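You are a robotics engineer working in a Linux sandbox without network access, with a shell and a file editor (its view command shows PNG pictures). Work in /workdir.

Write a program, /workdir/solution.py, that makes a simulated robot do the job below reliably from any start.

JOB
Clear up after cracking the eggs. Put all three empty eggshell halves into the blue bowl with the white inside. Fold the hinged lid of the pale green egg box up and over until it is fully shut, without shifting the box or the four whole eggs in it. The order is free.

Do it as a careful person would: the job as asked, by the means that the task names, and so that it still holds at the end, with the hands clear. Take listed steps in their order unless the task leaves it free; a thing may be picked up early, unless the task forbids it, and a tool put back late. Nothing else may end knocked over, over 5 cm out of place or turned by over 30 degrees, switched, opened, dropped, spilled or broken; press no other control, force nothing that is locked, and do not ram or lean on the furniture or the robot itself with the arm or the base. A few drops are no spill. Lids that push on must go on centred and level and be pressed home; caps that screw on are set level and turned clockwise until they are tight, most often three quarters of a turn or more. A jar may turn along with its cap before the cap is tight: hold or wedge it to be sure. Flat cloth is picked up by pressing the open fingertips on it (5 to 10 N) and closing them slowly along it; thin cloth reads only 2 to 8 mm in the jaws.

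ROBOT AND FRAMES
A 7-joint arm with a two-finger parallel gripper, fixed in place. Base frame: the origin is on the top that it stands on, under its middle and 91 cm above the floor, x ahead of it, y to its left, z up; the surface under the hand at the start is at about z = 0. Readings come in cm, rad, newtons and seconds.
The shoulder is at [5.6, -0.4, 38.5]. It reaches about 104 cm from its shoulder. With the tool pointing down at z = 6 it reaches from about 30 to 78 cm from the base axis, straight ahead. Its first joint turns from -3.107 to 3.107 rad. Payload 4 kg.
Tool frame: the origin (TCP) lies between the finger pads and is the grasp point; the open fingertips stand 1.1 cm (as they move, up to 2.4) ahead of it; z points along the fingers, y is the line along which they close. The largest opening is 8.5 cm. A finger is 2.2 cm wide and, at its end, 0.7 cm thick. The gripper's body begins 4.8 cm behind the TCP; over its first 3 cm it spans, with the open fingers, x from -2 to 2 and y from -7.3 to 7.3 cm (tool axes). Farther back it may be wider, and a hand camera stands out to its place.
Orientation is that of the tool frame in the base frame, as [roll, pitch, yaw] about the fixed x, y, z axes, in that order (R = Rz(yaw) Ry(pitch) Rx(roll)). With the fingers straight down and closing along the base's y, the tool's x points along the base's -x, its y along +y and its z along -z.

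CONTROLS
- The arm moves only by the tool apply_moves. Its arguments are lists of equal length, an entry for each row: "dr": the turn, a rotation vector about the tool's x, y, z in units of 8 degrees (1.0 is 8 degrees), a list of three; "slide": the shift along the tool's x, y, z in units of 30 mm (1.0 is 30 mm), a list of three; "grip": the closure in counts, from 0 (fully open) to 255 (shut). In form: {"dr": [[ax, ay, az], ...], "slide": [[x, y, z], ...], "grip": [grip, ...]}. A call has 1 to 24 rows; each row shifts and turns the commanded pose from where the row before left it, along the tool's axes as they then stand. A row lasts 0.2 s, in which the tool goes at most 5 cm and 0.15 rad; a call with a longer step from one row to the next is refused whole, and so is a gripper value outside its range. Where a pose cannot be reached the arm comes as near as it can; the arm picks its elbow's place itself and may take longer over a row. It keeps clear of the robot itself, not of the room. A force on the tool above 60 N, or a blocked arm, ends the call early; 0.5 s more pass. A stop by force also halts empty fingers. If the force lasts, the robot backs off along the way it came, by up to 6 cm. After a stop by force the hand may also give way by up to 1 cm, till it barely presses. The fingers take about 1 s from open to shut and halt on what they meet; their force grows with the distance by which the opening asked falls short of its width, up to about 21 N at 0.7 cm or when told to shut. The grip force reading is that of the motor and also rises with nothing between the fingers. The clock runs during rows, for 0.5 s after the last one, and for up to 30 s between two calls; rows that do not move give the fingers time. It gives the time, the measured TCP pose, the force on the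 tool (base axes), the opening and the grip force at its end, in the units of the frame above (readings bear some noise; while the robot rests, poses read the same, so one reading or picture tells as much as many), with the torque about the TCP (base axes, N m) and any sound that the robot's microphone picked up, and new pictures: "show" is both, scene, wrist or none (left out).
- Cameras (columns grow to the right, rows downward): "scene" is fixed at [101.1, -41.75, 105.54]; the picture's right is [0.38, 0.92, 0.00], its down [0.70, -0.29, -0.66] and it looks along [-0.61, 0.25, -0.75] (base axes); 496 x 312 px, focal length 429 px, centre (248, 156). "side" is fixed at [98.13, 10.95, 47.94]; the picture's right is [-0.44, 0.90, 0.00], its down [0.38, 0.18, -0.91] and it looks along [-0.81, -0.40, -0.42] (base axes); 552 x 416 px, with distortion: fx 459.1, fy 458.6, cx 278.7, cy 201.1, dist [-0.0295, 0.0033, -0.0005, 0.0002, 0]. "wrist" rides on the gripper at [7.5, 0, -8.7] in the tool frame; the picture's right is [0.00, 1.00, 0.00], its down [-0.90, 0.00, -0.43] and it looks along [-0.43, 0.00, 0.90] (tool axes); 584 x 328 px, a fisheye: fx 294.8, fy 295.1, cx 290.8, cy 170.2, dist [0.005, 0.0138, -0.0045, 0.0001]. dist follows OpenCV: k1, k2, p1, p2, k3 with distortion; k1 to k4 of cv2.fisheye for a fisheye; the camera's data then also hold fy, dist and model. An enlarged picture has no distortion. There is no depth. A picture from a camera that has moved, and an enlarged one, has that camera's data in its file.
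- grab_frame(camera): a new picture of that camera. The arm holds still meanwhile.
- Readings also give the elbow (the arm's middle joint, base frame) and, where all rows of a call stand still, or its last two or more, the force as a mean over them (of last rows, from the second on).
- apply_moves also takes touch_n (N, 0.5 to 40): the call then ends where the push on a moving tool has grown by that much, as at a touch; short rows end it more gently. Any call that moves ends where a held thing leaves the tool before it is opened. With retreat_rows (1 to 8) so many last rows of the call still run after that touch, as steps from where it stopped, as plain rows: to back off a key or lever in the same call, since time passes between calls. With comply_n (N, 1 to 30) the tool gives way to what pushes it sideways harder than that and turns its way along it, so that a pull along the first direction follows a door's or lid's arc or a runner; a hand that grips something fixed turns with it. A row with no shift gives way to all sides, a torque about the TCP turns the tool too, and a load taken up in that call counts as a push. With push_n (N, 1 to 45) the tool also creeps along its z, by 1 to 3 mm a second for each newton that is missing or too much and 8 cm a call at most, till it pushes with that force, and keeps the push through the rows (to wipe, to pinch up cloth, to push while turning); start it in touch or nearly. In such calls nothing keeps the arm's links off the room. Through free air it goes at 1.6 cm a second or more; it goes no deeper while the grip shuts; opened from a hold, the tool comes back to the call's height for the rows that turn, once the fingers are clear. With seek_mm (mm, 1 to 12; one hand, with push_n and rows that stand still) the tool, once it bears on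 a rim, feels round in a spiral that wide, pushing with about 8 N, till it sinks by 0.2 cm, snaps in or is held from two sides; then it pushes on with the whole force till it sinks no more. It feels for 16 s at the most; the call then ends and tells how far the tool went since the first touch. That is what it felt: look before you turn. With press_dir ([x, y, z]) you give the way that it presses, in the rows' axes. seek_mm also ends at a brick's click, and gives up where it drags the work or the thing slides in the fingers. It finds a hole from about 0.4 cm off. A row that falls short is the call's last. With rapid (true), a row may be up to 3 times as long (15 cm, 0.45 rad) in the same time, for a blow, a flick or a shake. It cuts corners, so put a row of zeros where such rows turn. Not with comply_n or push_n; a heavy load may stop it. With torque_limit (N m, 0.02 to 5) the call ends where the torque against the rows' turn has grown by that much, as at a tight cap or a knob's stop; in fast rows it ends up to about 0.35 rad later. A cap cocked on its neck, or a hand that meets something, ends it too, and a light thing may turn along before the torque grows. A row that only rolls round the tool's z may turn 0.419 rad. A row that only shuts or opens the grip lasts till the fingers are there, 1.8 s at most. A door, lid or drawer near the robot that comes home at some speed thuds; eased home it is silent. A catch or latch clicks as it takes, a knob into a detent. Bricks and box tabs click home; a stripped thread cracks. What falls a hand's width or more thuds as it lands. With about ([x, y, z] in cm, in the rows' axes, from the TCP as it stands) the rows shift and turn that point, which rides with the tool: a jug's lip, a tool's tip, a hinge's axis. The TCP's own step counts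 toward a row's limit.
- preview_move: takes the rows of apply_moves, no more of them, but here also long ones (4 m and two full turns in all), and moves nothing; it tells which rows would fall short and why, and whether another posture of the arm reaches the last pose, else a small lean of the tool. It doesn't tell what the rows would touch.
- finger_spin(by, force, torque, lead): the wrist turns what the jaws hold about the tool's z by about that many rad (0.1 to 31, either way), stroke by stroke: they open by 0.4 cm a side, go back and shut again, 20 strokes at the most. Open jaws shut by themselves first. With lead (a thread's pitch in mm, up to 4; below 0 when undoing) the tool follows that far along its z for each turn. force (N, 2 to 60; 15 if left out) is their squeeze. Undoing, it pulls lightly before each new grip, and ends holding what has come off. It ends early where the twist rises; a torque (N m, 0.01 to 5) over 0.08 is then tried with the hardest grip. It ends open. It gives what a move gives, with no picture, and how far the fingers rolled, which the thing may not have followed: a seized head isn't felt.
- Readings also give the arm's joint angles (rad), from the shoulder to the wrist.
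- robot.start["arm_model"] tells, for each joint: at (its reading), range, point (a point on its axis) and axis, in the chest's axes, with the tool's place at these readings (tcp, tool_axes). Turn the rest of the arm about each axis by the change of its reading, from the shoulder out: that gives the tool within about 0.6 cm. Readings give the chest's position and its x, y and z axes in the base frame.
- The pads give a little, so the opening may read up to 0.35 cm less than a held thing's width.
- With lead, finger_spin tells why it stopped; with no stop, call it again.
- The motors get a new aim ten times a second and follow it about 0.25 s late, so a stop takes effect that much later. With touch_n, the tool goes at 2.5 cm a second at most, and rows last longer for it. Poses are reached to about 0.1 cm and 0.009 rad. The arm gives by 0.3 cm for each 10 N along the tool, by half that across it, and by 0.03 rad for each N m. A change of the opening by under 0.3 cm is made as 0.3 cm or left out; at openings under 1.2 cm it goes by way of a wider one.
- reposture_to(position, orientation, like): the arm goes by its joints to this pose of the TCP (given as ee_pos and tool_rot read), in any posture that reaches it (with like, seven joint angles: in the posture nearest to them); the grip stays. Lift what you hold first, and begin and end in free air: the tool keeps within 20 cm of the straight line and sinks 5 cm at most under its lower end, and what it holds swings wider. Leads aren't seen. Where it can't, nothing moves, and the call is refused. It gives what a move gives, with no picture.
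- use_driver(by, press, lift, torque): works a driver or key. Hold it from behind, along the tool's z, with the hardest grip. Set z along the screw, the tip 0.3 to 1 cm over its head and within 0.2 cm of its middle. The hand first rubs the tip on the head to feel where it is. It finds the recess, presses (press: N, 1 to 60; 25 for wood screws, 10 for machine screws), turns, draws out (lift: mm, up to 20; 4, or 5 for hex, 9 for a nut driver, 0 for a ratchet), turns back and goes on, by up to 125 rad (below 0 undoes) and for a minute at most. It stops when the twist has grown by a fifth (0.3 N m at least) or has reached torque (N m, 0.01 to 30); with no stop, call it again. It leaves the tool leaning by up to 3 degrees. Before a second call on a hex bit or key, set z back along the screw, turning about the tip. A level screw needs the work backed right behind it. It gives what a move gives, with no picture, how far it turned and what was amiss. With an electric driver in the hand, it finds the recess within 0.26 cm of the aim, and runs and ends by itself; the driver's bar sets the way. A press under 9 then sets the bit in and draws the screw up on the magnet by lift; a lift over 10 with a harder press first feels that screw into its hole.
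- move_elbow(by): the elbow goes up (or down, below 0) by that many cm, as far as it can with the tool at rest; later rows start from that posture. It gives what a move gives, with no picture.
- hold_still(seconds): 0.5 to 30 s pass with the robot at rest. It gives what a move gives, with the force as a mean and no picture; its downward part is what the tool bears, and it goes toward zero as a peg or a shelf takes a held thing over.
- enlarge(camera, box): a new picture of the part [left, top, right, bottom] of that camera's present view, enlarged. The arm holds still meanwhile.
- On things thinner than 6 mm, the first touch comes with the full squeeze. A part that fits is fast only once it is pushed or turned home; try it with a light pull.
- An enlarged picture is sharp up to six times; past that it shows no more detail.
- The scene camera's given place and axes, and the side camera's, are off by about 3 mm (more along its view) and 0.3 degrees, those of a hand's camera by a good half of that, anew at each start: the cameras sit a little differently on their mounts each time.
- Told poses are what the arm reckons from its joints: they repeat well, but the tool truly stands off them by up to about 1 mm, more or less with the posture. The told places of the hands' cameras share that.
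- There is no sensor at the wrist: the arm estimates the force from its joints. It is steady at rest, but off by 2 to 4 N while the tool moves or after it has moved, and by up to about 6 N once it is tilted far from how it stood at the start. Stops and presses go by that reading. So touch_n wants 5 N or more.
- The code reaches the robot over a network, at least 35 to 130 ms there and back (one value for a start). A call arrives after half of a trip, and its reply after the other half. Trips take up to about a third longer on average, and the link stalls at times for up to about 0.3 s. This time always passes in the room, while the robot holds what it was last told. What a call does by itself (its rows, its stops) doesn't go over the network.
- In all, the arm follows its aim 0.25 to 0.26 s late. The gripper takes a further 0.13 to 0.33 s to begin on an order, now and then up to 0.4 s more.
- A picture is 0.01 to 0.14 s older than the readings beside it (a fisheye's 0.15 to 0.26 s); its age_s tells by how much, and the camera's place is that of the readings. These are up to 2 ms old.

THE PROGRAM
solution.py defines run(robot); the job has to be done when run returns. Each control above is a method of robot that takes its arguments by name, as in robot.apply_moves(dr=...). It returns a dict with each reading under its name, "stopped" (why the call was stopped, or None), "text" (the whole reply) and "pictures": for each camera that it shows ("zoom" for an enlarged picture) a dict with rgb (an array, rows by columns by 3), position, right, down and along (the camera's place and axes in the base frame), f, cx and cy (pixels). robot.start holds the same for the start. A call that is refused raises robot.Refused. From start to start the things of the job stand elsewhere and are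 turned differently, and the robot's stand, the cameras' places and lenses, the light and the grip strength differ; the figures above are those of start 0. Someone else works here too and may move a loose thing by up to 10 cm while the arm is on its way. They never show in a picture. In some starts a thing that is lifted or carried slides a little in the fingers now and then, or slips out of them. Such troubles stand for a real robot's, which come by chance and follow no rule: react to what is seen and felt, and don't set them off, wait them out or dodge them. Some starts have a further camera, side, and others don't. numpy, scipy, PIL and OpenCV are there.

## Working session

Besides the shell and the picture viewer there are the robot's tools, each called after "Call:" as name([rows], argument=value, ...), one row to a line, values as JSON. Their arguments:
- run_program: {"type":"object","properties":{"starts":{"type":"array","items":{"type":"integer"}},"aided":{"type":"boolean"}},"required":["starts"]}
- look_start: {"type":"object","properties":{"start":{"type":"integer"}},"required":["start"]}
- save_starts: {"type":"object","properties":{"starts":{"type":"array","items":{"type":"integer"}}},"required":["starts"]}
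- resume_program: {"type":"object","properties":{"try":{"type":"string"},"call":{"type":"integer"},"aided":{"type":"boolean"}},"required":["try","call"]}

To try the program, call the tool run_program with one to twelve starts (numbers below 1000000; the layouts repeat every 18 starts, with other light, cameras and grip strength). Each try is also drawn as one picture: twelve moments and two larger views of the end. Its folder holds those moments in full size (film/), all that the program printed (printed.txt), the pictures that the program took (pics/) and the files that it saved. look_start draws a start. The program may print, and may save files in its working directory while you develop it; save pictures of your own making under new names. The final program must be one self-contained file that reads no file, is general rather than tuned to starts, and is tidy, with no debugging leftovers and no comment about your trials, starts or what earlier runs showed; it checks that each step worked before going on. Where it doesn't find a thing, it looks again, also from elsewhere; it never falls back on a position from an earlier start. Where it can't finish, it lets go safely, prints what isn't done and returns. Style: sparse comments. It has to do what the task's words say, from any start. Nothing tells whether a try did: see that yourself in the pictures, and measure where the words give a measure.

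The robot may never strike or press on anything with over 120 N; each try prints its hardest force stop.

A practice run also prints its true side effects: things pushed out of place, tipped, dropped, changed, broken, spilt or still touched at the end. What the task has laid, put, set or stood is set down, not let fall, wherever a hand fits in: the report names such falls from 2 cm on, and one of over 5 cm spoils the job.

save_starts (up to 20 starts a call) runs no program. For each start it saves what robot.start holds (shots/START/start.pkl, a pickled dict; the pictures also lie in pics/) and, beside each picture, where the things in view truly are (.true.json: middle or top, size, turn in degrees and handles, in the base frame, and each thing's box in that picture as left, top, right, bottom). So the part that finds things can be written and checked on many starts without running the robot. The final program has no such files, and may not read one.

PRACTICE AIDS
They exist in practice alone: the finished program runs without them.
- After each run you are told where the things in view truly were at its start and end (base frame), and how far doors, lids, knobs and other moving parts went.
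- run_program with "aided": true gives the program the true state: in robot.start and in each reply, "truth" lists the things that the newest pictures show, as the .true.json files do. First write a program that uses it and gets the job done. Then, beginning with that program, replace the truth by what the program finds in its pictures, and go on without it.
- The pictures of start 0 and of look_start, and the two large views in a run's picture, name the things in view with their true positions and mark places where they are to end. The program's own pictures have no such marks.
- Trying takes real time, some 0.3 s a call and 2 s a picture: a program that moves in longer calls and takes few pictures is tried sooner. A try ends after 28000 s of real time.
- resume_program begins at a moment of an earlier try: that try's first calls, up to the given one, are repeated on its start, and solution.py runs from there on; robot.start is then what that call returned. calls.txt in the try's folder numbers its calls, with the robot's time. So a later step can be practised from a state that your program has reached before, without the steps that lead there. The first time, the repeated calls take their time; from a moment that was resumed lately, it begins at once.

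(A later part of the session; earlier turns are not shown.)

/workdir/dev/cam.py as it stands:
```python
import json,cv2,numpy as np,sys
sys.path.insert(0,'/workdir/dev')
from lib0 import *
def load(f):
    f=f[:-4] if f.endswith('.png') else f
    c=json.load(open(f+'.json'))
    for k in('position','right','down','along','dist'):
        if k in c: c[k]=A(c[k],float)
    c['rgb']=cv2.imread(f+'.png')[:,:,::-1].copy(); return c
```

```bash
cd /workdir && ls && ls dev && cat dev/mk.sh && wc -l dev/s*.py && cat dev/s1_vision.py
```

```text
__pycache__
dev
pics
runs
shots
solution.py
start0
cam.py
e1.py
e2.py
e3.py
e4.py
e5.py
e6.py
e7.py
ed.py
lib0.py
m_scene0.png
m_scene1.png
m_scene2.png
m_side0.png
m_side1.png
m_side2.png
m_wrist0.png
m_wrist1.png
m_wrist2.png
mk.sh
mont.py
p1.py
p2.py
p3.py
rl.py
s1_vision.py
s2_plan.py
s3_job.py
s9_debug.py
t1.py
t10.py
t11.py
t2.py
t3.py
t4.py
t5.py
t6.py
t7.py
t8.py
t9.py
t9b.py
t9c.py
truth.py
v.png
#!/bin/sh
cd /workdir; cat dev/s1_vision.py dev/s2_plan.py dev/s3_job.py > solution.py
[ "$1" = final ] || cat dev/s9_debug.py $1 >> solution.py
python3 -m pyflakes solution.py 2>/dev/null; python3 -m py_compile solution.py; wc -l solution.py
  299 dev/s1_vision.py
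  211 dev/s2_plan.py
  213 dev/s3_job.py
   47 dev/s9_debug.py
  770 total
"""Shuts the egg box and puts three eggshell halves into the blue bowl. Lengths in cm, angles in degrees."""
from collections import namedtuple
from itertools import product

import cv2
import numpy as np
from scipy.spatial.transform import Rotation

UP = np.array([0.0, 0.0, 1.0])

SHELLS, SHELL_R, SHELL_H = 3, 2.0, 2.5
BOWL_R, BOWL_H, BOWL_FLOOR = 7.4, 6.7, 0.8
BOWL_WALL = np.array([[0, 0.65], [3.3, 0.65], [5.25, 2.5], [6.6, 4.5], [7.3, 6.6]])
BOX_DEPTH, BOX_HALF, HINGE_Z, LID_H, LID_TAPER, LID_OPEN = 10.4, 7.65, 3.5, 3.4, 0.9, 150.0
CUP_R, CUPS = 2.3, np.array(list(product((2.75, 7.75), (-5.05, 0, 5.05), (-0.1,))))

Box = namedtuple("Box", "x y yaw lid")  # middle of the hinge, heading of the front, angle of the lid


def heading(angle):
    a = np.radians(angle)
    return np.stack([np.cos(a), np.sin(a), 0 * a], -1)


def span(half, step):
    n = round(half / step)
    return np.arange(-n, n + 1) * step


def lattice(centre, half, step, z):
    x, y = np.meshgrid(centre[0] + span(half, step), centre[1] + span(half, step))
    return np.stack([x, y, np.full_like(x, z)], -1).astype(np.float32)


def apart(a, b):
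    return np.linalg.norm(np.asarray(a)[..., :2] - np.asarray(b)[..., :2], axis=-1)


def circle(radius):
    return radius * heading(np.arange(0, 360, 7.5))


def box_frame(box, lid):
    """Origin and axes (rows: away from the hinge, along it, up) of the tray, or of the lid at an angle."""
    front, c, s = heading(box.yaw), np.cos(np.radians(lid)), np.sin(np.radians(lid))
    return np.array([box.x, box.y, HINGE_Z]), np.array([c * front + s * UP, np.cross(UP, front), c * UP - s * front])


def from_box(box, points, lid=0.0):
    origin, axes = box_frame(box, lid)
    return origin + np.asarray(points) @ axes


def to_box(box, points, lid=0.0):
    origin, axes = box_frame(box, lid)
    return (points - origin) @ axes.T


def lid_outline(height):
    """The lid's rounded outline at a height over its rim."""
    around = circle(1.0) @ Rotation.from_euler("z", 3, degrees=True).as_matrix()
    half = np.array([BOX_DEPTH / 2, BOX_HALF, 0]) - LID_TAPER * height / LID_H
    return half * around / ((around ** 8).sum(-1, keepdims=True)) ** (1 / 8) + [BOX_DEPTH / 2, 0, height]


# ---- Seeing. A view is a list of pictures from one place, the finest last.

def project(picture, points):
    d = np.float32(points) - np.float32(picture["position"])
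    x, y, z = (d @ np.float32(picture[axis]) for axis in ("right", "down", "along"))
    if picture.get("model") == "fisheye":
        r = np.hypot(x, y) + 1e-6
        t = np.arctan2(r, z)
        scale = t * np.polyval(np.float32([*picture["dist"][::-1], 1]), t * t) / r
    else:
        scale = 1 / np.maximum(z, 1e-3)
    return np.stack([picture["f"] * x * scale + picture["cx"],
                     picture.get("fy", picture["f"]) * y * scale + picture["cy"]], -1).astype(np.float32)


def sample(view, points, step):
    """Log colours at a sheet of points that lie a step apart, and which of them are in view."""
    colour, seen = np.zeros(points.shape, np.float32), np.zeros(points.shape[:2], bool)
    for picture in view:
        pixels = project(picture, points) - 0.5
        height, width = picture["rgb"].shape[:2]
        inside = cv2.inRange(pixels, (2, 2), (width - 3, height - 3)) > 0
        if inside.any():
            blur = max(0.6, 0.35 * step * picture["f"] / (picture["position"][2] - points[0, 0, 2]))
            image = cv2.GaussianBlur(np.log(picture["rgb"].astype(np.float32) + 8), (0, 0), float(blur))
            colour[inside] = cv2.remap(image, pixels, None, cv2.INTER_LINEAR)[inside]
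            seen |= inside
    return colour, seen


def tint(colour):
    """Redness and yellowness, whatever the brightness."""
    return colour[..., :2] - colour[..., 1:]


def smooth(image, sigma):
    return cv2.GaussianBlur(image, (0, 0), sigma)


class Flat:
    """A view laid on a level plane, with its edges as doubled angles."""

    def __init__(self, view, centre, half, step, z):
        points = lattice(centre, half, step, z)
        self.eye, self.corner, self.step, self.z = np.float32(view[0]["position"]), points[0, 0, :2], step, z
        self.colour, self.seen = sample(view, points, step)
        dx, dy = (cv2.Sobel(self.colour, -1, i, 1 - i) / 8 for i in (1, 0))
        edges = np.stack([(dx * dx - dy * dy).mean(-1), (2 * dx * dy).mean(-1)], -1)
        edges /= np.linalg.norm(edges, axis=-1, keepdims=True) + 0.025 ** 2
        self.edges = smooth(edges * cv2.erode(self.seen.astype(np.uint8), np.ones((3, 3)))[..., None], 0.6)

    def pixels(self, points):
        stretch = (self.eye[2] - self.z) / (self.eye[2] - points[..., 2:])
        return np.float32((self.eye[:2] + (points[..., :2] - self.eye[:2]) * stretch - self.corner) / self.step)

    def read(self, image, points):
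        pixels = self.pixels(points).reshape(-1, points.shape[-2], 2)
        values = cv2.remap(np.asarray(image, np.float32), pixels, None, cv2.INTER_LINEAR)
        return values.reshape(points.shape[:-1] + image.shape[2:])

    def grain(self):
        grey = self.colour.mean(-1)
        return np.clip(smooth(grey, 1) - smooth(grey, 3.5), -0.04, 0.04) * self.seen

    def tints(self, points):
        return tint(self.read(self.colour, points))

    def follows(self, curves):
        """How well the edges follow closed curves, 1 at best."""
        pixels = self.pixels(curves)
        dx, dy = np.moveaxis(np.roll(pixels, 1, -2) - np.roll(pixels, -1, -2), -1, 0)
        edges = self.read(self.edges, curves)
        return ((edges[..., 0] * (dy * dy - dx * dx) - edges[..., 1] * 2 * dx * dy) / (dx * dx + dy * dy + 1e-6)).mean(-1)

    def rings(self, radius):
        """The same for a circle about every point of the plane."""
        x, y = np.meshgrid(*[span(radius + 2 * self.step, self.step)] * 2)
        band, angle = np.exp(-2 * ((np.hypot(x, y) - radius) / self.step) ** 2), 2 * np.arctan2(y, x)
        return sum(cv2.filter2D(self.edges[..., i], -1, np.float32(band * wave(angle) / band.sum()),
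                                borderType=cv2.BORDER_CONSTANT) for i, wave in enumerate((np.cos, np.sin)))


def best_views(scores, count=3):
    return np.sort(scores, 0)[-count:].mean(0)


def climb(score, guess, reach, count):
    """The arguments within reach of a guess that score highest, by ever finer grids."""
    offsets = np.array(list(product(*[np.linspace(-r, r, count if r else 1) for r in reach])))
    for shrink in (1, 0.4, 0.15):
        trials = guess + shrink * offsets
        guess = trials[np.argmax(score(trials))]
    return guess


def remounted(view, error):
    """A view with the camera's place put right by a shift along its right and down axes."""
    shift = error @ np.array([view[0]["right"], view[0]["down"]])
    return [dict(picture, position=picture["position"] + shift) for picture in view]


def mount_error(views, centre):
    """The shift of the camera that makes the counter's grain match from view to view."""
    flats, points = [Flat(view, centre, 26, 0.12, 0.0) for view in views], lattice(centre, 25, 0.25, 0)
    grains = [flat.grain() for flat in flats]
    axes = np.array([[view[0]["right"], view[0]["down"]] for view in views]) * [1, 1, 0]

    def match(error):
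        seen = np.array([flat.read(grain, points - np.float32(error @ a)) for flat, grain, a in zip(flats, grains, axes)])
        return (seen[1:] * seen[:-1]).sum()

    return climb(lambda trials: [match(trial) for trial in trials], np.zeros(2), (0.9, 0.9), 7)


Ring = namedtuple("Ring", "middle score flats")


def find_rings(views, flats, radius, heights, centre, half, count):
    """The best level circles that the views agree on, each with the flats that show it best."""
    step = flats[0].step
    votes = [cv2.dilate(flat.rings(radius), np.ones((3, 3))) for flat in flats]
    points = lattice(centre, half, 2 * step, 0)
    scores = np.array([best_views([f.read(v, points + np.float32(z * UP)) for f, v in zip(flats, votes)]) for z in heights])
    levels, scores = scores.argmax(0), scores.max(0)
    rings = []
    for _ in range(count):
        peak = np.unravel_index(scores.argmax(), scores.shape)
        guess = points[peak] + heights[levels[peak]] * UP
        scores[apart(points, guess) < 3] = -1
        near = [Flat(view, guess, radius + 1.5, 0.07, guess[2]) for view in views]
        middle = climb(lambda trials: sum(f.follows(trials[:, None] + circle(radius)) for f in near),
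                       guess, (4 * step, 4 * step, 1.0 * (len(heights) > 1)), 9)
        fits = [f.follows(middle + circle(radius)) for f in near]
        rings.append(Ring(middle, best_views(fits), [near[i] for i in np.argsort(fits)[-3:]]))
    return sorted(rings, key=lambda ring: -ring.score)


def ring_tints(ring, radii):
    """Tints about a ring's middle: views by radii by angles."""
    return np.array([flat.tints(ring.middle + np.array([circle(r) for r in radii])) for flat in ring.flats])


def middle_tint(tints):
    return np.median(np.reshape(tints, (-1, 2)), 0)


class Counter:
    """Where the counter is bare, which is where its grain matches between views, and its tint there."""
    STEP = 0.2

    def __init__(self, views, centre, half):
        flats = [Flat(view, centre, half, self.STEP, 0.0) for view in views]
        self.points, self.bare, tints = lattice(centre, half, self.STEP, 0), np.zeros(flats[0].seen.shape, np.uint8), []
        for pair in zip(flats, flats[1:]):
            way = (pair[1].eye - pair[0].eye)[1::-1] / apart(pair[1].eye, pair[0].eye)
            a, b = (np.clip(np.dstack(np.gradient(smooth(f.colour.mean(-1), 0.8))) @ way, -0.04, 0.04) for f in pair)
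            match = 2 * smooth(a * b, 3) / (smooth(a * a + b * b, 3) + 0.006 ** 2)
            match = cv2.morphologyEx(np.uint8((match > 0.6) & pair[0].seen & pair[1].seen), cv2.MORPH_OPEN, np.ones((9, 9)))
            self.bare |= match
            tints.append(tint(pair[0].colour[match > 0]))
        self.tint = middle_tint(np.vstack(tints))


def box_curves(box):
    lid = [from_box(box, lid_outline(0), box.lid)]
    if box.lid > 90:
        return np.array(3 * lid + [from_box(box, cup + circle(CUP_R)) for cup in CUPS])
    return np.array(lid + [from_box(box, lid_outline(LID_H), box.lid)])


def fit_box(views, box):
    """The box near a guess, and how well it fits."""
    flats = [Flat(view, (box.x, box.y), 17, 0.12, HINGE_Z) for view in views]

    def fits(trials):
        curves = np.array([box_curves(Box(*trial, box.lid)) for trial in trials])
        return best_views([flat.follows(curves).mean(-1) for flat in flats])

    pose = climb(fits, np.array(box[:3]), (0.6, 0.6, 4), 7)
    return Box(*pose, box.lid), fits([pose])[0]


def find_open_box(views, flats, centre, half):
    """By the pattern of its six cups; the lid tells its back from its front."""
    step, offsets = 0.2, CUPS - CUPS.mean(0)
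    points = lattice(centre, half, step, HINGE_Z)
    votes = best_views([f.read(cv2.dilate(f.rings(CUP_R), np.ones((5, 5))), points) for f in flats])
    guesses = []
    for yaw in range(0, 180, 3):
        shifts = np.round(from_box(Box(0, 0, yaw, 0), offsets) / step).astype(int)
        total = sum(np.roll(votes, (-dy, -dx), (0, 1)) for dx, dy, _ in shifts)
        guesses.append((total.max(), yaw, points.reshape(-1, 3)[total.argmax()]))
    _, yaw, middle = max(guesses, key=lambda guess: guess[0])
    boxes = [Box(*(middle - CUPS[:, 0].mean() * heading(front))[:2], front, LID_OPEN) for front in (yaw, yaw - 180)]
    return max((fit_box(views, box) for box in boxes), key=lambda fit: fit[1])


def lid_gap(views, box):
    """The slope at which the print on a nearly shut lid looks the same in the nearest views, and how alike it looks."""
    top, middle = lattice((0, 0), 6.0, 0.08, 0)[:, 28:-28], from_box(box, (BOX_DEPTH / 2, 0, LID_H))
    nearest = sorted(views, key=lambda view: apart(view[0]["position"], middle))[:3]
    flats = [Flat(view, middle, 10, 0.08, middle[2]) for view in nearest]
    prints = [smooth(flat.colour, 0.8) - smooth(flat.colour, 3) for flat in flats]

    def match(slope, lift):
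        points = from_box(box, top, slope) - from_box(box, (0, 0, 0)) + middle + lift * UP
        grain = np.array([flat.read(image, points).ravel() for flat, image in zip(flats, prints)])
        grain /= np.linalg.norm(grain, axis=1, keepdims=True) + 1e-6
        return (grain[1:] @ grain[0]).mean()

    slope, lift = climb(lambda trials: [match(*trial) for trial in trials], np.array([6, 0.6]), (12, 1.5), 13)
    return slope, match(slope, lift)


def find_bowl(views, centre, half, counter_tint):
    """The middle of the rim of the bowl that is blue outside and white inside, or None."""
    flats = [Flat(view, centre, half + BOWL_R, 0.15, BOWL_H) for view in views]
    for ring in find_rings(views, flats, BOWL_R, [BOWL_H], centre, half, 3):
        inside = middle_tint(ring_tints(ring, (5, 6))) - counter_tint
        rim = (ring_tints(ring, np.arange(7.1, 7.9, 0.1)) - counter_tint).sum(-1).min(1)
        if ring.score > 0.35 and inside[1] < -0.1 and np.percentile(rim, 20) < -0.4:
            return ring.middle
    return None


def find_shells(views, flats, heights, centre, half, count, counter_tint):
    """Rims of shells, the surest first. The inside of a shell has about the counter's tint."""
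    shells = []
    for ring in find_rings(views, flats, SHELL_R, heights, centre, half, count):
        redness, yellowness = middle_tint(ring_tints(ring, (0.5, 1.0, 1.4))) - counter_tint
        alone = all(apart(ring.middle, other.middle) > 3.3 for other in shells)
        if ring.score > 0.38 and -0.08 < redness < 0.3 and -0.15 < yellowness < 0.5 and alone:
            shells.append(ring)
    return shells
```

```bash
cd /workdir && cat dev/s2_plan.py
```

```text
# ---- Planning. A pose is the place of the grasp point and the tool's axes as columns.

SHOULDER, UPPER_ARM, FOREARM, HAND = np.array([6.0, 0.0, 38.5]), 42.08, 31.43, 30.95
CAMERA = np.array([7.5, 0.0, -8.7])
SAFE_Z, HOVER = 21.0, 9.0
GRASP_OPENING, RELEASE_OPENING = 6.2, 4.8

Pose = namedtuple("Pose", "place axes")
Scene = namedtuple("Scene", "counter box bowl loose binned")


def attitude(azimuth, spin=0.0, lean=0.0, sway=0.0):
    """Fingers down and the camera outward, then spun; lean swings the fingertips outward, sway to the left."""
    return Rotation.from_euler("ZYX", [azimuth, -lean, sway], degrees=True).as_matrix() @ \
        Rotation.from_euler("ZX", [spin, 180], degrees=True).as_matrix()


def bearing(point):
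    return np.degrees(np.arctan2(point[1] - SHOULDER[1], point[0] - SHOULDER[0]))


def drawn_back(pose, distance):
    return Pose(pose.place - distance * pose.axes[:, 2], pose.axes)


def above(pose):
    """Where the way down to a pose begins."""
    x, y, z = drawn_back(pose, HOVER).place
    return Pose(np.array([x, y, max(z, SAFE_Z)]), pose.axes)


def way_down(pose):
    return [above(pose)] + [drawn_back(pose, distance) for distance in (HOVER, 6.0, 3.5, 1.5, 0.0)]


def lookout(azimuth, target=None):
    """A pose high over everything, with the camera looking down; the fingers stay out of its sight of a target."""
    eye = SHOULDER * [1, 1, 0] + 38 * heading(azimuth) + 49 * UP
    inward = 0 if target is None else np.degrees(np.arctan2((eye - target) @ heading(azimuth), eye[2]))
    axes = attitude(azimuth, lean=np.clip(23 - inward, -8, 18))
    return Pose(eye - axes @ CAMERA, axes)


def posture(pose):
    """Joint angles for a pose with the elbow upright, or None if it is out of reach."""
    wrist = drawn_back(pose, HAND).place - SHOULDER
    reach, q1 = np.linalg.norm(wrist), np.arctan2(wrist[1], wrist[0])
    if not (24.8 < reach < 71 and abs(q1) < 2.9):
        return None
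    q2 = np.arccos(wrist[2] / reach) - np.arccos((UPPER_ARM ** 2 + reach ** 2 - FOREARM ** 2) / (2 * UPPER_ARM * reach))
    q4 = np.arccos((reach ** 2 - UPPER_ARM ** 2 - FOREARM ** 2) / (2 * UPPER_ARM * FOREARM))
    hand, wrists = Rotation.from_euler("ZY", [q1, q2 + q4]).as_matrix().T @ pose.axes * [-1, -1, 1], []
    for sign in (1, -1):
        q5 = -np.arctan2(sign * hand[1, 2], sign * hand[0, 2])
        rest = Rotation.from_euler("z", q5).as_matrix() @ hand
        q6, q7 = np.arctan2(rest[0, 2], rest[2, 2]), -np.arctan2(rest[1, 0], rest[1, 1])
        if abs(q5) < 2.5 and abs(q6) < 1.9 and abs(q7) < 2.7:
            wrists.append((abs(q5), [q1, q2, 0.0, q4, q5, q6, q7]))
    return min(wrists)[1] if wrists else None


def fingertip(opening):
    return np.interp(opening, [0, 4, 5.8, 8.5], [2.4, 2.2, 1.9, 1.1])


def hand_balls(opening):
    """The hand as balls in the tool's frame: rows of x, y, z and radius, the pads first."""
    h, tip = opening / 2, fingertip(opening)
    knuckle = (0.6, h + 2.4, tip - 4.9)
    mirrored = [((0.7, h + 0.35, tip - 0.4), (0.7, h + 0.35, tip - 0.4), 0.45),
                ((0.5, h + 0.6, tip - 1.1), (0.5, h + 0.6, tip - 3.8), 0.65),
                ((0.6, h + 0.9, tip - 4.2), knuckle, 0.85),
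                (knuckle, (0.6, 5.7 + 0.3 * min(2, h), -6.4 - 0.55 * h), 0.85),
                ((1.1, h + 0.5, tip - 4.3), (1.1, 1.2, -8), 0.85),
                ((0, 0, -6.8), (0, 2.4, -8.6), 2.0)]
    rods = [(np.multiply(a, (x, y, 1)), np.multiply(b, (x, y, 1)), r) for a, b, r in mirrored for x in (1, -1) for y in (1, -1)]
    rods += [((0, 0, -12.5), (0, 0, -24), 3.9), ((0, 0, -26), (0, 0, -31), 5.0), ((8.1, 0, -10), (4, 0, -12), 2.1),
             ((-4.4, 0, -9.6), (-4.4, 0, -11), 1.8), ((6, -3.4, -15.4), (6, 3.4, -15.4), 1.5)]
    return np.array([[*p, r] for a, b, r in rods for p in np.linspace(a, b, 1 + round(np.linalg.norm(np.subtract(a, b)) / r))])


def outside(excess):
    """Distance from a block, given how far a point lies beyond each pair of its faces."""
    excess = np.stack(excess, -1)
    return np.linalg.norm(np.maximum(excess, 0), axis=-1) + np.minimum(excess.max(-1), 0)


def from_base(points):
    x, y, z = np.moveaxis(points, -1, 0)
    return np.min([outside([abs(x - 1.9) - 9.4, abs(y - 4) - 17, abs(z - 8.25) - 1.75]), outside([np.hypot(x, y) - 11, z - 4]),
                   outside([apart(points, SHOULDER) - 5, z - 45]), apart(points, (-4.5, 17.5)) - 2.7], 0)


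def from_bowl(points, bowl):
    section = np.stack([apart(points, bowl), points[..., 2]], -1)[..., None, :] - BOWL_WALL[:-1]
    run = np.diff(BOWL_WALL, axis=0)
    along = np.clip((section * run).sum(-1) / (run * run).sum(-1), 0, 1)
    return np.linalg.norm(section - along[..., None] * run, axis=-1).min(-1) - 0.15


def from_tray(points, box):
    u, v, n = np.moveaxis(to_box(box, points), -1, 0)
    return outside([abs(u - BOX_DEPTH / 2) - BOX_DEPTH / 2, abs(v) - BOX_HALF, n - 2.4])


def from_lid(points, box):
    u, v, n = np.moveaxis(to_box(box, points, box.lid), -1, 0)
    taper = LID_TAPER * np.clip(n / LID_H, 0, 1)
    return outside([abs(u - BOX_DEPTH / 2) - BOX_DEPTH / 2 + taper, abs(v) - BOX_HALF + taper, abs(n - LID_H / 2) - LID_H / 2])


class Room:
    """How near the hand comes to the things that are known, and how far it reaches over ground that is not bare."""

    def __init__(self, scene, shells, box):
        self.shells, self.bowl, self.box = shells, scene.bowl, box
        points = scene.counter.points
        known = (scene.counter.bare > 0) | (from_base(points + 8 * UP) < 0) | (from_base(points) < 0)
        for shell in scene.loose:
            known |= apart(points, shell) < 3.5
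        if scene.bowl is not None:
            known |= apart(points, scene.bowl) < BOWL_R + 0.5
        if scene.box is not None:
            known |= np.minimum(from_tray(points, scene.box), from_lid(points + 6 * UP, scene.box)) < 1.5
        inward, outward = (cv2.distanceTransform(np.uint8(mask), cv2.DIST_L2, 5) for mask in (known, ~known))
        self.free, self.corner = (inward - outward) * Counter.STEP, points[0, 0, :2]

    def judge(self, poses, balls):
        """The least clearance over the poses, and a cost for going near anything unknown."""
        points, radii = np.array([pose.place + balls[:, :3] @ pose.axes.T for pose in poses]), balls[:, 3]
        distances = [from_base(points)]
        distances += [np.linalg.norm(points - (shell - 0.7 * UP), axis=-1) - SHELL_R - 0.1 for shell in self.shells]
        if self.bowl is not None:
            distances.append(from_bowl(points, self.bowl))
        if self.box is not None:
            distances += [from_tray(points, self.box), from_lid(points, self.box)]
        cells = np.clip((points[..., :2] - self.corner) / Counter.STEP, 0, len(self.free) - 1).astype(int)
        intrusion, low = np.clip(radii + 1 - self.free[cells[..., 1], cells[..., 0]], 0, 4), points[..., 2] - radii
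        return (np.min(distances, 0) - radii).min(), (intrusion * (low < 3.5)).max() + 0.4 * (intrusion * (low < 19)).max()


def best_pose(room, options, opening, least, plenty):
    """Of poses with a cost each, the one that is best to go down to; None if none has the least clearance."""
    balls, best, best_cost = hand_balls(opening), None, np.inf
    for pose, cost in sorted(options, key=lambda option: option[1]):
        if cost >= best_cost:
            break
        way = way_down(pose)
        if all(posture(step) for step in way):
            clearance, risk = room.judge(way, balls)
            cost += risk + 4 * max(0, plenty - clearance) ** 1.5
            if clearance > least and cost < best_cost:
                best, best_cost = pose, cost
    return best


def grasp_pose(shell, axes):
    return Pose(shell - 0.5 * UP - 0.9 * axes[:, 2], axes)


def awkwardness(axes, spin, lean, sway):
    slope = np.degrees(np.arcsin(axes[2, 1]))
    return (spin / 150) ** 2 + (lean / 22) ** 2 + (sway / 10) ** 2 + (slope / 9) ** 2


def plan_grasp(scene, shell):
    options = []
    for angles in product(range(-135, 136, 15), range(-36, 31, 6), range(-24, 25, 8)):
        axes = attitude(bearing(shell), *angles)
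        if abs(axes[2, 1]) < 0.25:
            options.append((grasp_pose(shell, axes), awkwardness(axes, *angles)))
    room = Room(scene, [other for other in scene.loose if apart(other, shell) > 1], scene.box)
    return best_pose(room, options, GRASP_OPENING, -0.2, 1.5)


def plan_set_down(scene):
    """A pose that lays the shell on the bowl's floor beside the others and leaves room for the rest."""
    angles = np.arange(-180, 180, 15)
    spots = scene.bowl * [1, 1, 0] + 2.35 * heading(bearing(scene.bowl) + angles) + (BOWL_FLOOR + SHELL_R) * UP
    gaps = np.min([apart(spots, shell) for shell in scene.binned] + [np.full(len(spots), 4.0)], 0)
    options = []
    for angle, spot, gap in zip(angles, spots, gaps):
        next_gap = np.minimum(gaps, apart(spots, spot)).max() if len(scene.binned) < SHELLS - 1 else 4.0
        for (spin, overhang), lean in product(((angle % 360 - 180, 0), (angle, 3)), range(-24, 1, 4)):
            axes = attitude(bearing(scene.bowl), spin, lean)
            cost = 6 * (4 - gap) + 2 * (4 - next_gap) + overhang + awkwardness(axes, spin, lean, 0)
            options.append((Pose(spot - axes[:, 2], axes), cost))
    return best_pose(Room(scene, scene.binned, scene.box), options, RELEASE_OPENING, -3.0, 0.2)


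def lid_path(box, side):
    """Poses of the shut fingers that go in under one end of the lid and follow it over."""
    axes, poses = attitude(box.yaw, -90 * side, sway=-46 * side), []
    for angle in range(155, 0, -10):
        tip = (8.1, side * min(6.2, angle / 14), 5.4)
        poses.append(drawn_back(Pose(from_box(box, tip, angle), axes), fingertip(0)))
    return poses


def plan_lid(scene):
    """The end of the lid (1 left, -1 right) with more room for the hand, or None if both are blocked."""
    room, costs = Room(scene, scene.loose, None), {}
    for side in (1, -1):
        path = lid_path(scene.box, side)
        way = way_down(path[0]) + path
        clearance, risk = room.judge(way, hand_balls(0))
        if clearance > 0.2 and all(posture(step) for step in way):
            costs[side] = risk + max(0, 1.5 - clearance)
    return min(costs, key=costs.get, default=None)
```

```bash
cd /workdir && cat dev/s3_job.py; cat dev/s9_debug.py; cat dev/ed.py; cat dev/rl.py; cat dev/truth.py
```

```text
# ---- Moving

class Stuck(Exception):
    """A move did not go as planned."""


class Arm:
    def __init__(self, robot):
        self.robot, self.grip = robot, 0
        self.note(robot.start)

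    def note(self, reply):
        self.reply = reply
        self.pose = Pose(np.array(reply["ee_pos"], float), Rotation.from_euler("xyz", reply["tool_rot"]).as_matrix())
        return reply["stopped"]

    def follow(self, poses, step=4.0, **options):
        """Goes through the poses on straight lines; returns why it was stopped, if it was."""
        (place, axes), turns, slides = self.pose, [], []
        for pose in poses:
            turn = Rotation.from_matrix(axes.T @ pose.axes).as_rotvec()
            rows = int(max(1, np.ceil(np.linalg.norm(pose.place - place) / step), np.ceil(np.linalg.norm(turn) / 0.13)))
            for _ in range(rows):
                turns.append((np.degrees(turn) / rows / 8).tolist())
                slides.append((axes.T @ (pose.place - place) / rows / 3).tolist())
                axes = axes @ Rotation.from_rotvec(turn / rows).as_matrix()
            place = pose.place
        for i in range(0, len(turns), 24):
            rows = dict(dr=turns[i:i + 24], slide=slides[i:i + 24], grip=[self.grip] * len(turns[i:i + 24]))
            if self.note(self.robot.apply_moves(**rows, **options)):
                break
        return self.reply["stopped"]

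    def distance(self, pose):
        return np.linalg.norm(pose.place - self.pose.place)

    def go(self, *poses, **options):
        stopped = self.follow(poses, **options)
        if stopped and "left the tool" in stopped:
            stopped = self.follow(poses[-1:], **options)
        if self.distance(poses[-1]) > 1.0:
            raise Stuck(stopped or "the arm fell short")

    def swing(self, pose):
        """Goes through free air, and ends with the elbow upright."""
        try:
            self.note(self.robot.reposture_to(position=pose.place.tolist(), like=posture(pose),
                                              orientation=Rotation.from_matrix(pose.axes).as_euler("xyz").tolist()))
        except self.robot.Refused:
            self.follow([pose])
        if self.distance(pose) > 1.0:
            raise Stuck(self.reply["stopped"] or "the arm fell short")

    def shifted(self, shift):
        return Pose(self.pose.place + shift, self.pose.axes)

    def feel(self, goal, near, force=6, step=0.4):
        """Goes toward a goal until it is near it or meets something twice at one place; returns the way left."""
        last = np.inf
        while self.follow([goal], step=step, touch_n=force) and near < self.distance(goal) < last - 0.4:
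            last = self.distance(goal)
            self.follow([self.shifted(0.6 * (self.pose.place - goal.place) / last)])
        return self.distance(goal)

    def set_opening(self, opening):
        self.grip = int(np.interp(opening, [0, 2.5, 4.0, 6.2, 8.5], [255, 180, 135, 70, 0]))
        self.note(self.robot.apply_moves(dr=[[0, 0, 0]], slide=[[0, 0, 0]], grip=[self.grip]))

    def holds(self):
        return self.reply["gripper_force"] > 5 and self.reply["gripper_width"] > 1.5

    def view(self, boxes):
        whole = self.robot.grab_frame(camera="wrist")["pictures"]["wrist"]
        parts = [[int(round(edge)) for edge in box] for box in boxes(whole)]
        return [whole] + [self.robot.enlarge(camera="wrist", box=part)["pictures"]["zoom"] for part in parts]

    def wide_view(self):
        def tiles(picture):
            height, width = picture["rgb"].shape[:2]
            side = 0.6 * height
            return [(x, y, x + side, y + side) for x, y in ((width / 2 - side, 0), (width / 2, 0), ((width - side) / 2, height - side))]
        return self.view(tiles)

    def close_view(self, point, radius):
        def around(picture):
            pixels = np.clip(project(picture, point + circle(radius)), 0, picture["rgb"].shape[1::-1])
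            return [(*pixels.min(0), *pixels.max(0))] if np.ptp(pixels, axis=0).min() > 30 else []
        return self.view(around)


# ---- The job

class Job:
    CENTRE, HALF = (24.0, -18.0), 46.0

    def __init__(self, robot):
        self.arm, self.box = Arm(robot), None

    def leave_start(self):
        """Draws the wrist in before rising, as there may be a shelf overhead."""
        place, axes = self.arm.pose
        azimuth, goal = bearing(place), lookout(bearing(place))
        spin = np.degrees(np.arctan2(axes[1, 0], axes[0, 0])) - azimuth
        self.arm.follow([Pose(place + min(4, goal.place[2] - place[2]) * UP, attitude(azimuth, spin, 28)),
                         Pose(goal.place + 3 * heading(azimuth), attitude(azimuth, spin, 18))])

    def rise(self):
        arm = self.arm
        if arm.pose.place[2] < SAFE_Z - 1:
            arm.go(drawn_back(arm.pose, 5), above(arm.pose))

    def approach(self, pose, opening):
        self.arm.swing(lookout(bearing(pose.place)))
        self.arm.set_opening(opening)
        self.arm.swing(above(pose))
        self.arm.go(drawn_back(pose, HOVER))

    def survey(self, azimuths=(-90, -62, -34, -6, 22)):
        arm, views = self.arm, []
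        self.rise()
        arm.swing(lookout(bearing(arm.pose.place)))
        arm.set_opening(8.5)
        for azimuth in sorted(azimuths, reverse=bool(bearing(arm.pose.place) > np.mean(azimuths))):
            arm.swing(lookout(azimuth))
            views.append(arm.wide_view())
        return self.read_scene(views)

    def read_scene(self, views):
        area = (self.CENTRE, self.HALF)
        counter, flats = Counter(views, *area), [Flat(view, *area, 0.1, HINGE_Z) for view in views]
        box, fit = find_open_box(views, flats, *area)
        if fit > 0.55:
            self.box = box
        elif self.box is not None:
            box, fit = fit_box(views, self.box._replace(lid=0))
            gap, match = lid_gap(views, box)
            self.box = box._replace(lid=max(0, gap)) if match > 0.5 else self.box._replace(lid=90)
        bowl = find_bowl(views, *area, counter.tint)
        shells = [ring.middle for ring in find_shells(views, flats, np.arange(1.4, 6), *area, 24, counter.tint)]
        shells = [shell for shell in shells if from_base(shell) > 0 and (self.box is None or from_tray(shell, self.box) > 0)]
        binned = [shell for shell in shells if bowl is not None and apart(shell, bowl) < BOWL_R - 1][:SHELLS]
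        loose = [shell for shell in shells if bowl is None or apart(shell, bowl) > BOWL_R - 1][:SHELLS - len(binned)]
        return Scene(counter, self.box, bowl, loose, binned)

    def shut_lid(self, scene, side):
        arm, box = self.arm, scene.box
        self.approach(lid_path(box, side)[0], 0.2)
        if box.lid > 90:
            box, fit = fit_box([arm.close_view(from_box(box, (0, 0, 0)), 13)], box)
            if fit < 0.45:
                raise Stuck("the egg box is not where it was")
        path = lid_path(box, side)
        if arm.feel(path[0], 0.5) > 0.8:
            raise Stuck("no room under the lid")
        arm.go(*path[1:], step=0.7, touch_n=12)
        arm.feel(arm.shifted(-3.0 * UP), 1.6, step=0.2)
        arm.go(arm.shifted(5 * UP), arm.shifted(22 * UP))

    def pick(self, scene, shell, pose):
        arm = self.arm
        self.approach(pose, GRASP_OPENING)
        views = [arm.close_view(shell, 5)]
        rings = find_shells(views, [Flat(views[0], shell, 5, 0.1, shell[2])], [shell[2]], shell, 1.5, 1, scene.counter.tint)
        if not rings:
            raise Stuck("the shell is not where it was")
        pose = grasp_pose(rings[0].middle, pose.axes)
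        arm.go(drawn_back(pose, 6.5))
        if arm.feel(pose, 0.3) > 1.2:
            raise Stuck("the fingers met something beside the shell")
        if arm.reply["stopped"]:
            arm.follow([drawn_back(arm.pose, 0.4)])
        for opening in (3.4, 2.2):
            arm.set_opening(opening)
            if arm.holds():
                break
        self.rise()
        if not arm.holds():
            raise Stuck("the shell is not in the fingers")

    def set_down(self, scene):
        arm = self.arm
        pose = plan_set_down(scene)
        arm.swing(above(pose))
        bowl = find_bowl([arm.close_view(scene.bowl, 10)], scene.bowl, 12, scene.counter.tint)
        if bowl is not None:
            pose = Pose(pose.place + bowl - scene.bowl, pose.axes)
        arm.go(drawn_back(pose, HOVER), drawn_back(pose, 7))
        arm.feel(drawn_back(pose, -1), 1.5)
        arm.follow([drawn_back(arm.pose, 0.3)])
        arm.set_opening(RELEASE_OPENING)

    def work(self):
        self.leave_start()
        for _ in range(8):
            scene = self.survey()
            try:
                side = plan_lid(scene) if scene.box is not None and scene.box.lid > 3 else None
                if side:
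                    self.shut_lid(scene, side)
                elif scene.loose:
                    shell = scene.loose[0]
                    self.pick(scene, shell, plan_grasp(scene, shell))
                    self.set_down(scene)
                else:
                    break
            except Stuck as trouble:
                print("Trying again:", trouble)


def run(robot):
    Job(robot).work()


# DEV ONLY
import time as _time, json as _json
np.set_printoptions(precision=2, suppress=True, linewidth=220)
_log = open("log.txt", "w")
def _say(*a):
    print(*a, file=_log, flush=True)
def _short(x):
    if isinstance(x, Ring): return f"R{x.middle}{x.score:.2f}"
    if isinstance(x, Pose): return f"P{x.place}z{x.axes[:,2]}"
    if isinstance(x, Box): return f"B{np.array(x)}"
    if isinstance(x, Scene): return f"S box {_short(x.box)} bowl {x.bowl} loose {_short(x.loose)} binned {_short(x.binned)}"
    if isinstance(x, (list, tuple)): return "[" + " ".join(_short(y) for y in x) + "]"
    if isinstance(x, (float, np.floating)): return f"{x:.2f}"
    return str(x)
def _wrap(f, name):
    def g(*a, **k):
        r = f(*a, **k); _say("  =", name, _short(r)); return r
    return g
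for _n in ("fit_box", "lid_gap", "find_bowl", "find_shells", "plan_grasp", "plan_set_down", "plan_lid"):
    globals()[_n] = _wrap(globals()[_n], _n)
Job.read_scene = _wrap(Job.read_scene, "SCENE")
class _Robot:
    def __init__(s, r): s.r, s.start, s.Refused, s.n, s.known = r, r.start, r.Refused, 0, []
    def __getattr__(s, name):
        def g(**k):
            try: o = getattr(s.r, name)(**k)
            except s.Refused as e:
                _say("REFUSED", name, e); print("REFUSED", name, e); raise
            s.n += 1
            if name in ("grab_frame", "enlarge"):
                if name == "grab_frame": _say(s.n, "PIC")
                if "truth" in o and name == "grab_frame":
                    _say("  T", _json.dumps([{q: t[q] for q in ("name", "centre", "tilt", "yaw", "now", "pivot", "axis", "foot_top_z") if q in t} for t in o["truth"] if t["name"].startswith("egg ")]))
            else:
                extra = [l for l in o["text"].split("\n") if not l.startswith(("clock", "ee_pos", "tool_rot", "ft_", "gripper_", "joint a", "elbow", "chest", "joints allow", "mean force"))]
                _say(s.n, name[:5], len(k.get("dr", [])), k.get("touch_n", ""), "t", o["clock"], o["ee_pos"], "F", o["ft_force"], "w", o["gripper_width"], o["gripper_force"], "q", np.array(o["joint angles"]), "|", o["stopped"] or "", [e[:150] for e in extra if e] or "")
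            now = [(t["name"], np.array(t["centre"]), t.get("tilt", t.get("now"))) for t in o.get("truth", []) if t["name"].startswith("egg ")]
            for nm, c, tl in now:
                if not any(a == nm and np.abs(b - c).max() < 0.25 for a, b, _ in s.known): _say("    ~", nm, c, tl)
            s.known = now + [k for k in s.known if not any(k[0] == a and np.abs(k[1] - b).max() < 3 for a, b, _ in now)][:20]
            return o
        return g
_run = run
def run(robot):
    _run(_Robot(robot))
import re
class Ed:
    def __init__(s,name): s.p=f'/workdir/dev/{name}.py'; s.s=open(s.p).read()
    def top(s,start,new):
        i=s.s.index(start); j=s.s.find('\n\n\n',i); j=len(s.s) if j<0 else j
        s.s=s.s[:i]+new.strip('\n')+s.s[j:]; return s
    def meth(s,name,new):
        i=s.s.index(f'    def {name}('); m=re.search(r'\n\n    def |\n\n\n',s.s[i:]); j=i+m.start() if m else len(s.s)
        s.s=s.s[:i]+new.strip('\n')+s.s[j:]; return s
    def sub(s,a,b):
        assert s.s.count(a)==1,(s.s.count(a),a); s.s=s.s.replace(a,b); return s
    def save(s): open(s.p,'w').write(s.s.rstrip('\n')+'\n')
"run loader: looks(run) -> list of (kind, views, truth); kind = SCENE or the finder that used a close view"
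import sys,glob,json,re,os; sys.path.insert(0,'/workdir/dev')
from cam import load
import numpy as np
np.set_printoptions(precision=2,suppress=True,linewidth=200)
def prog(*extra):
    g={}; exec(''.join(open(f'/workdir/dev/{f}.py').read() for f in ('s1_vision','s2_plan','s3_job')+extra),g); return {k:v for k,v in g.items() if not k.startswith('__')}
def allviews(run):
    V=[]
    for f in sorted(glob.glob(f'/workdir/runs/{run}/pics/*.png'),key=lambda f:int(os.path.basename(f).split('_')[0])):
        if os.path.basename(f).startswith('000_'): continue
        if 'wrist' in f: V.append([f])
        elif 'zoom' in f: V[-1].append(f)
    return V
def looks(run):
    V=allviews(run); k=0; cur=[]; th=[]; out=[]
    for l in open(f'/workdir/runs/{run}/log.txt'):
        if l.strip().endswith('PIC'): cur.append(V[k]); k+=1
        elif l.startswith('  T '):
            for t in json.loads(l[4:]):
                if not any(o['name']==t['name'] and np.linalg.norm(np.subtract(o['centre'],t['centre']))<.5 for o in th): th.append(t)
        elif l.startswith('  = ') and cur:
            out.append(('SCENE' if len(cur[0])==4 else l.split()[1],cur,th)); cur=[]; th=[]
    return out
def surveys(run): return [(v,t) for k,v,t in looks(run) if k=='SCENE']
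def loadv(vs): return [[load(f) for f in v] for v in vs]
import json,pickle,glob,numpy as np
def things(s):
    out=[]
    for f in sorted(glob.glob(f'/workdir/shots/{s}/pics/*.true.json')):
        for t in json.load(open(f))['things']:
            if not any(o['name']==t['name'] and o['centre']==t['centre'] for o in out): out.append(t)
    return out
def start(s): return pickle.load(open(f'/workdir/shots/{s}/start.pkl','rb'))
if __name__=='__main__':
  for s in range(18):
    d=start(s)
    print('==',s,d['ee_pos'],d['tool_rot'],list(d['pictures']), d['pictures']['scene']['position'], d['pictures']['scene']['rgb'].shape,d['pictures']['wrist']['rgb'].shape, d['pictures']['wrist']['f'])
    for t in sorted(things(s),key=lambda t:t['name']):
        if t['name'] in('egg','dial','cane syrup bottle flip lid'): continue
        print('  ',t['name'],t['centre'],t.get('size',''),t.get('yaw',''),t.get('tilt',''),t.get('foot_top_z',''),*( [t['handles'],t['axis'],t['pivot'],t['now'],t['shut_open']] if 'pivot' in t else []))
```

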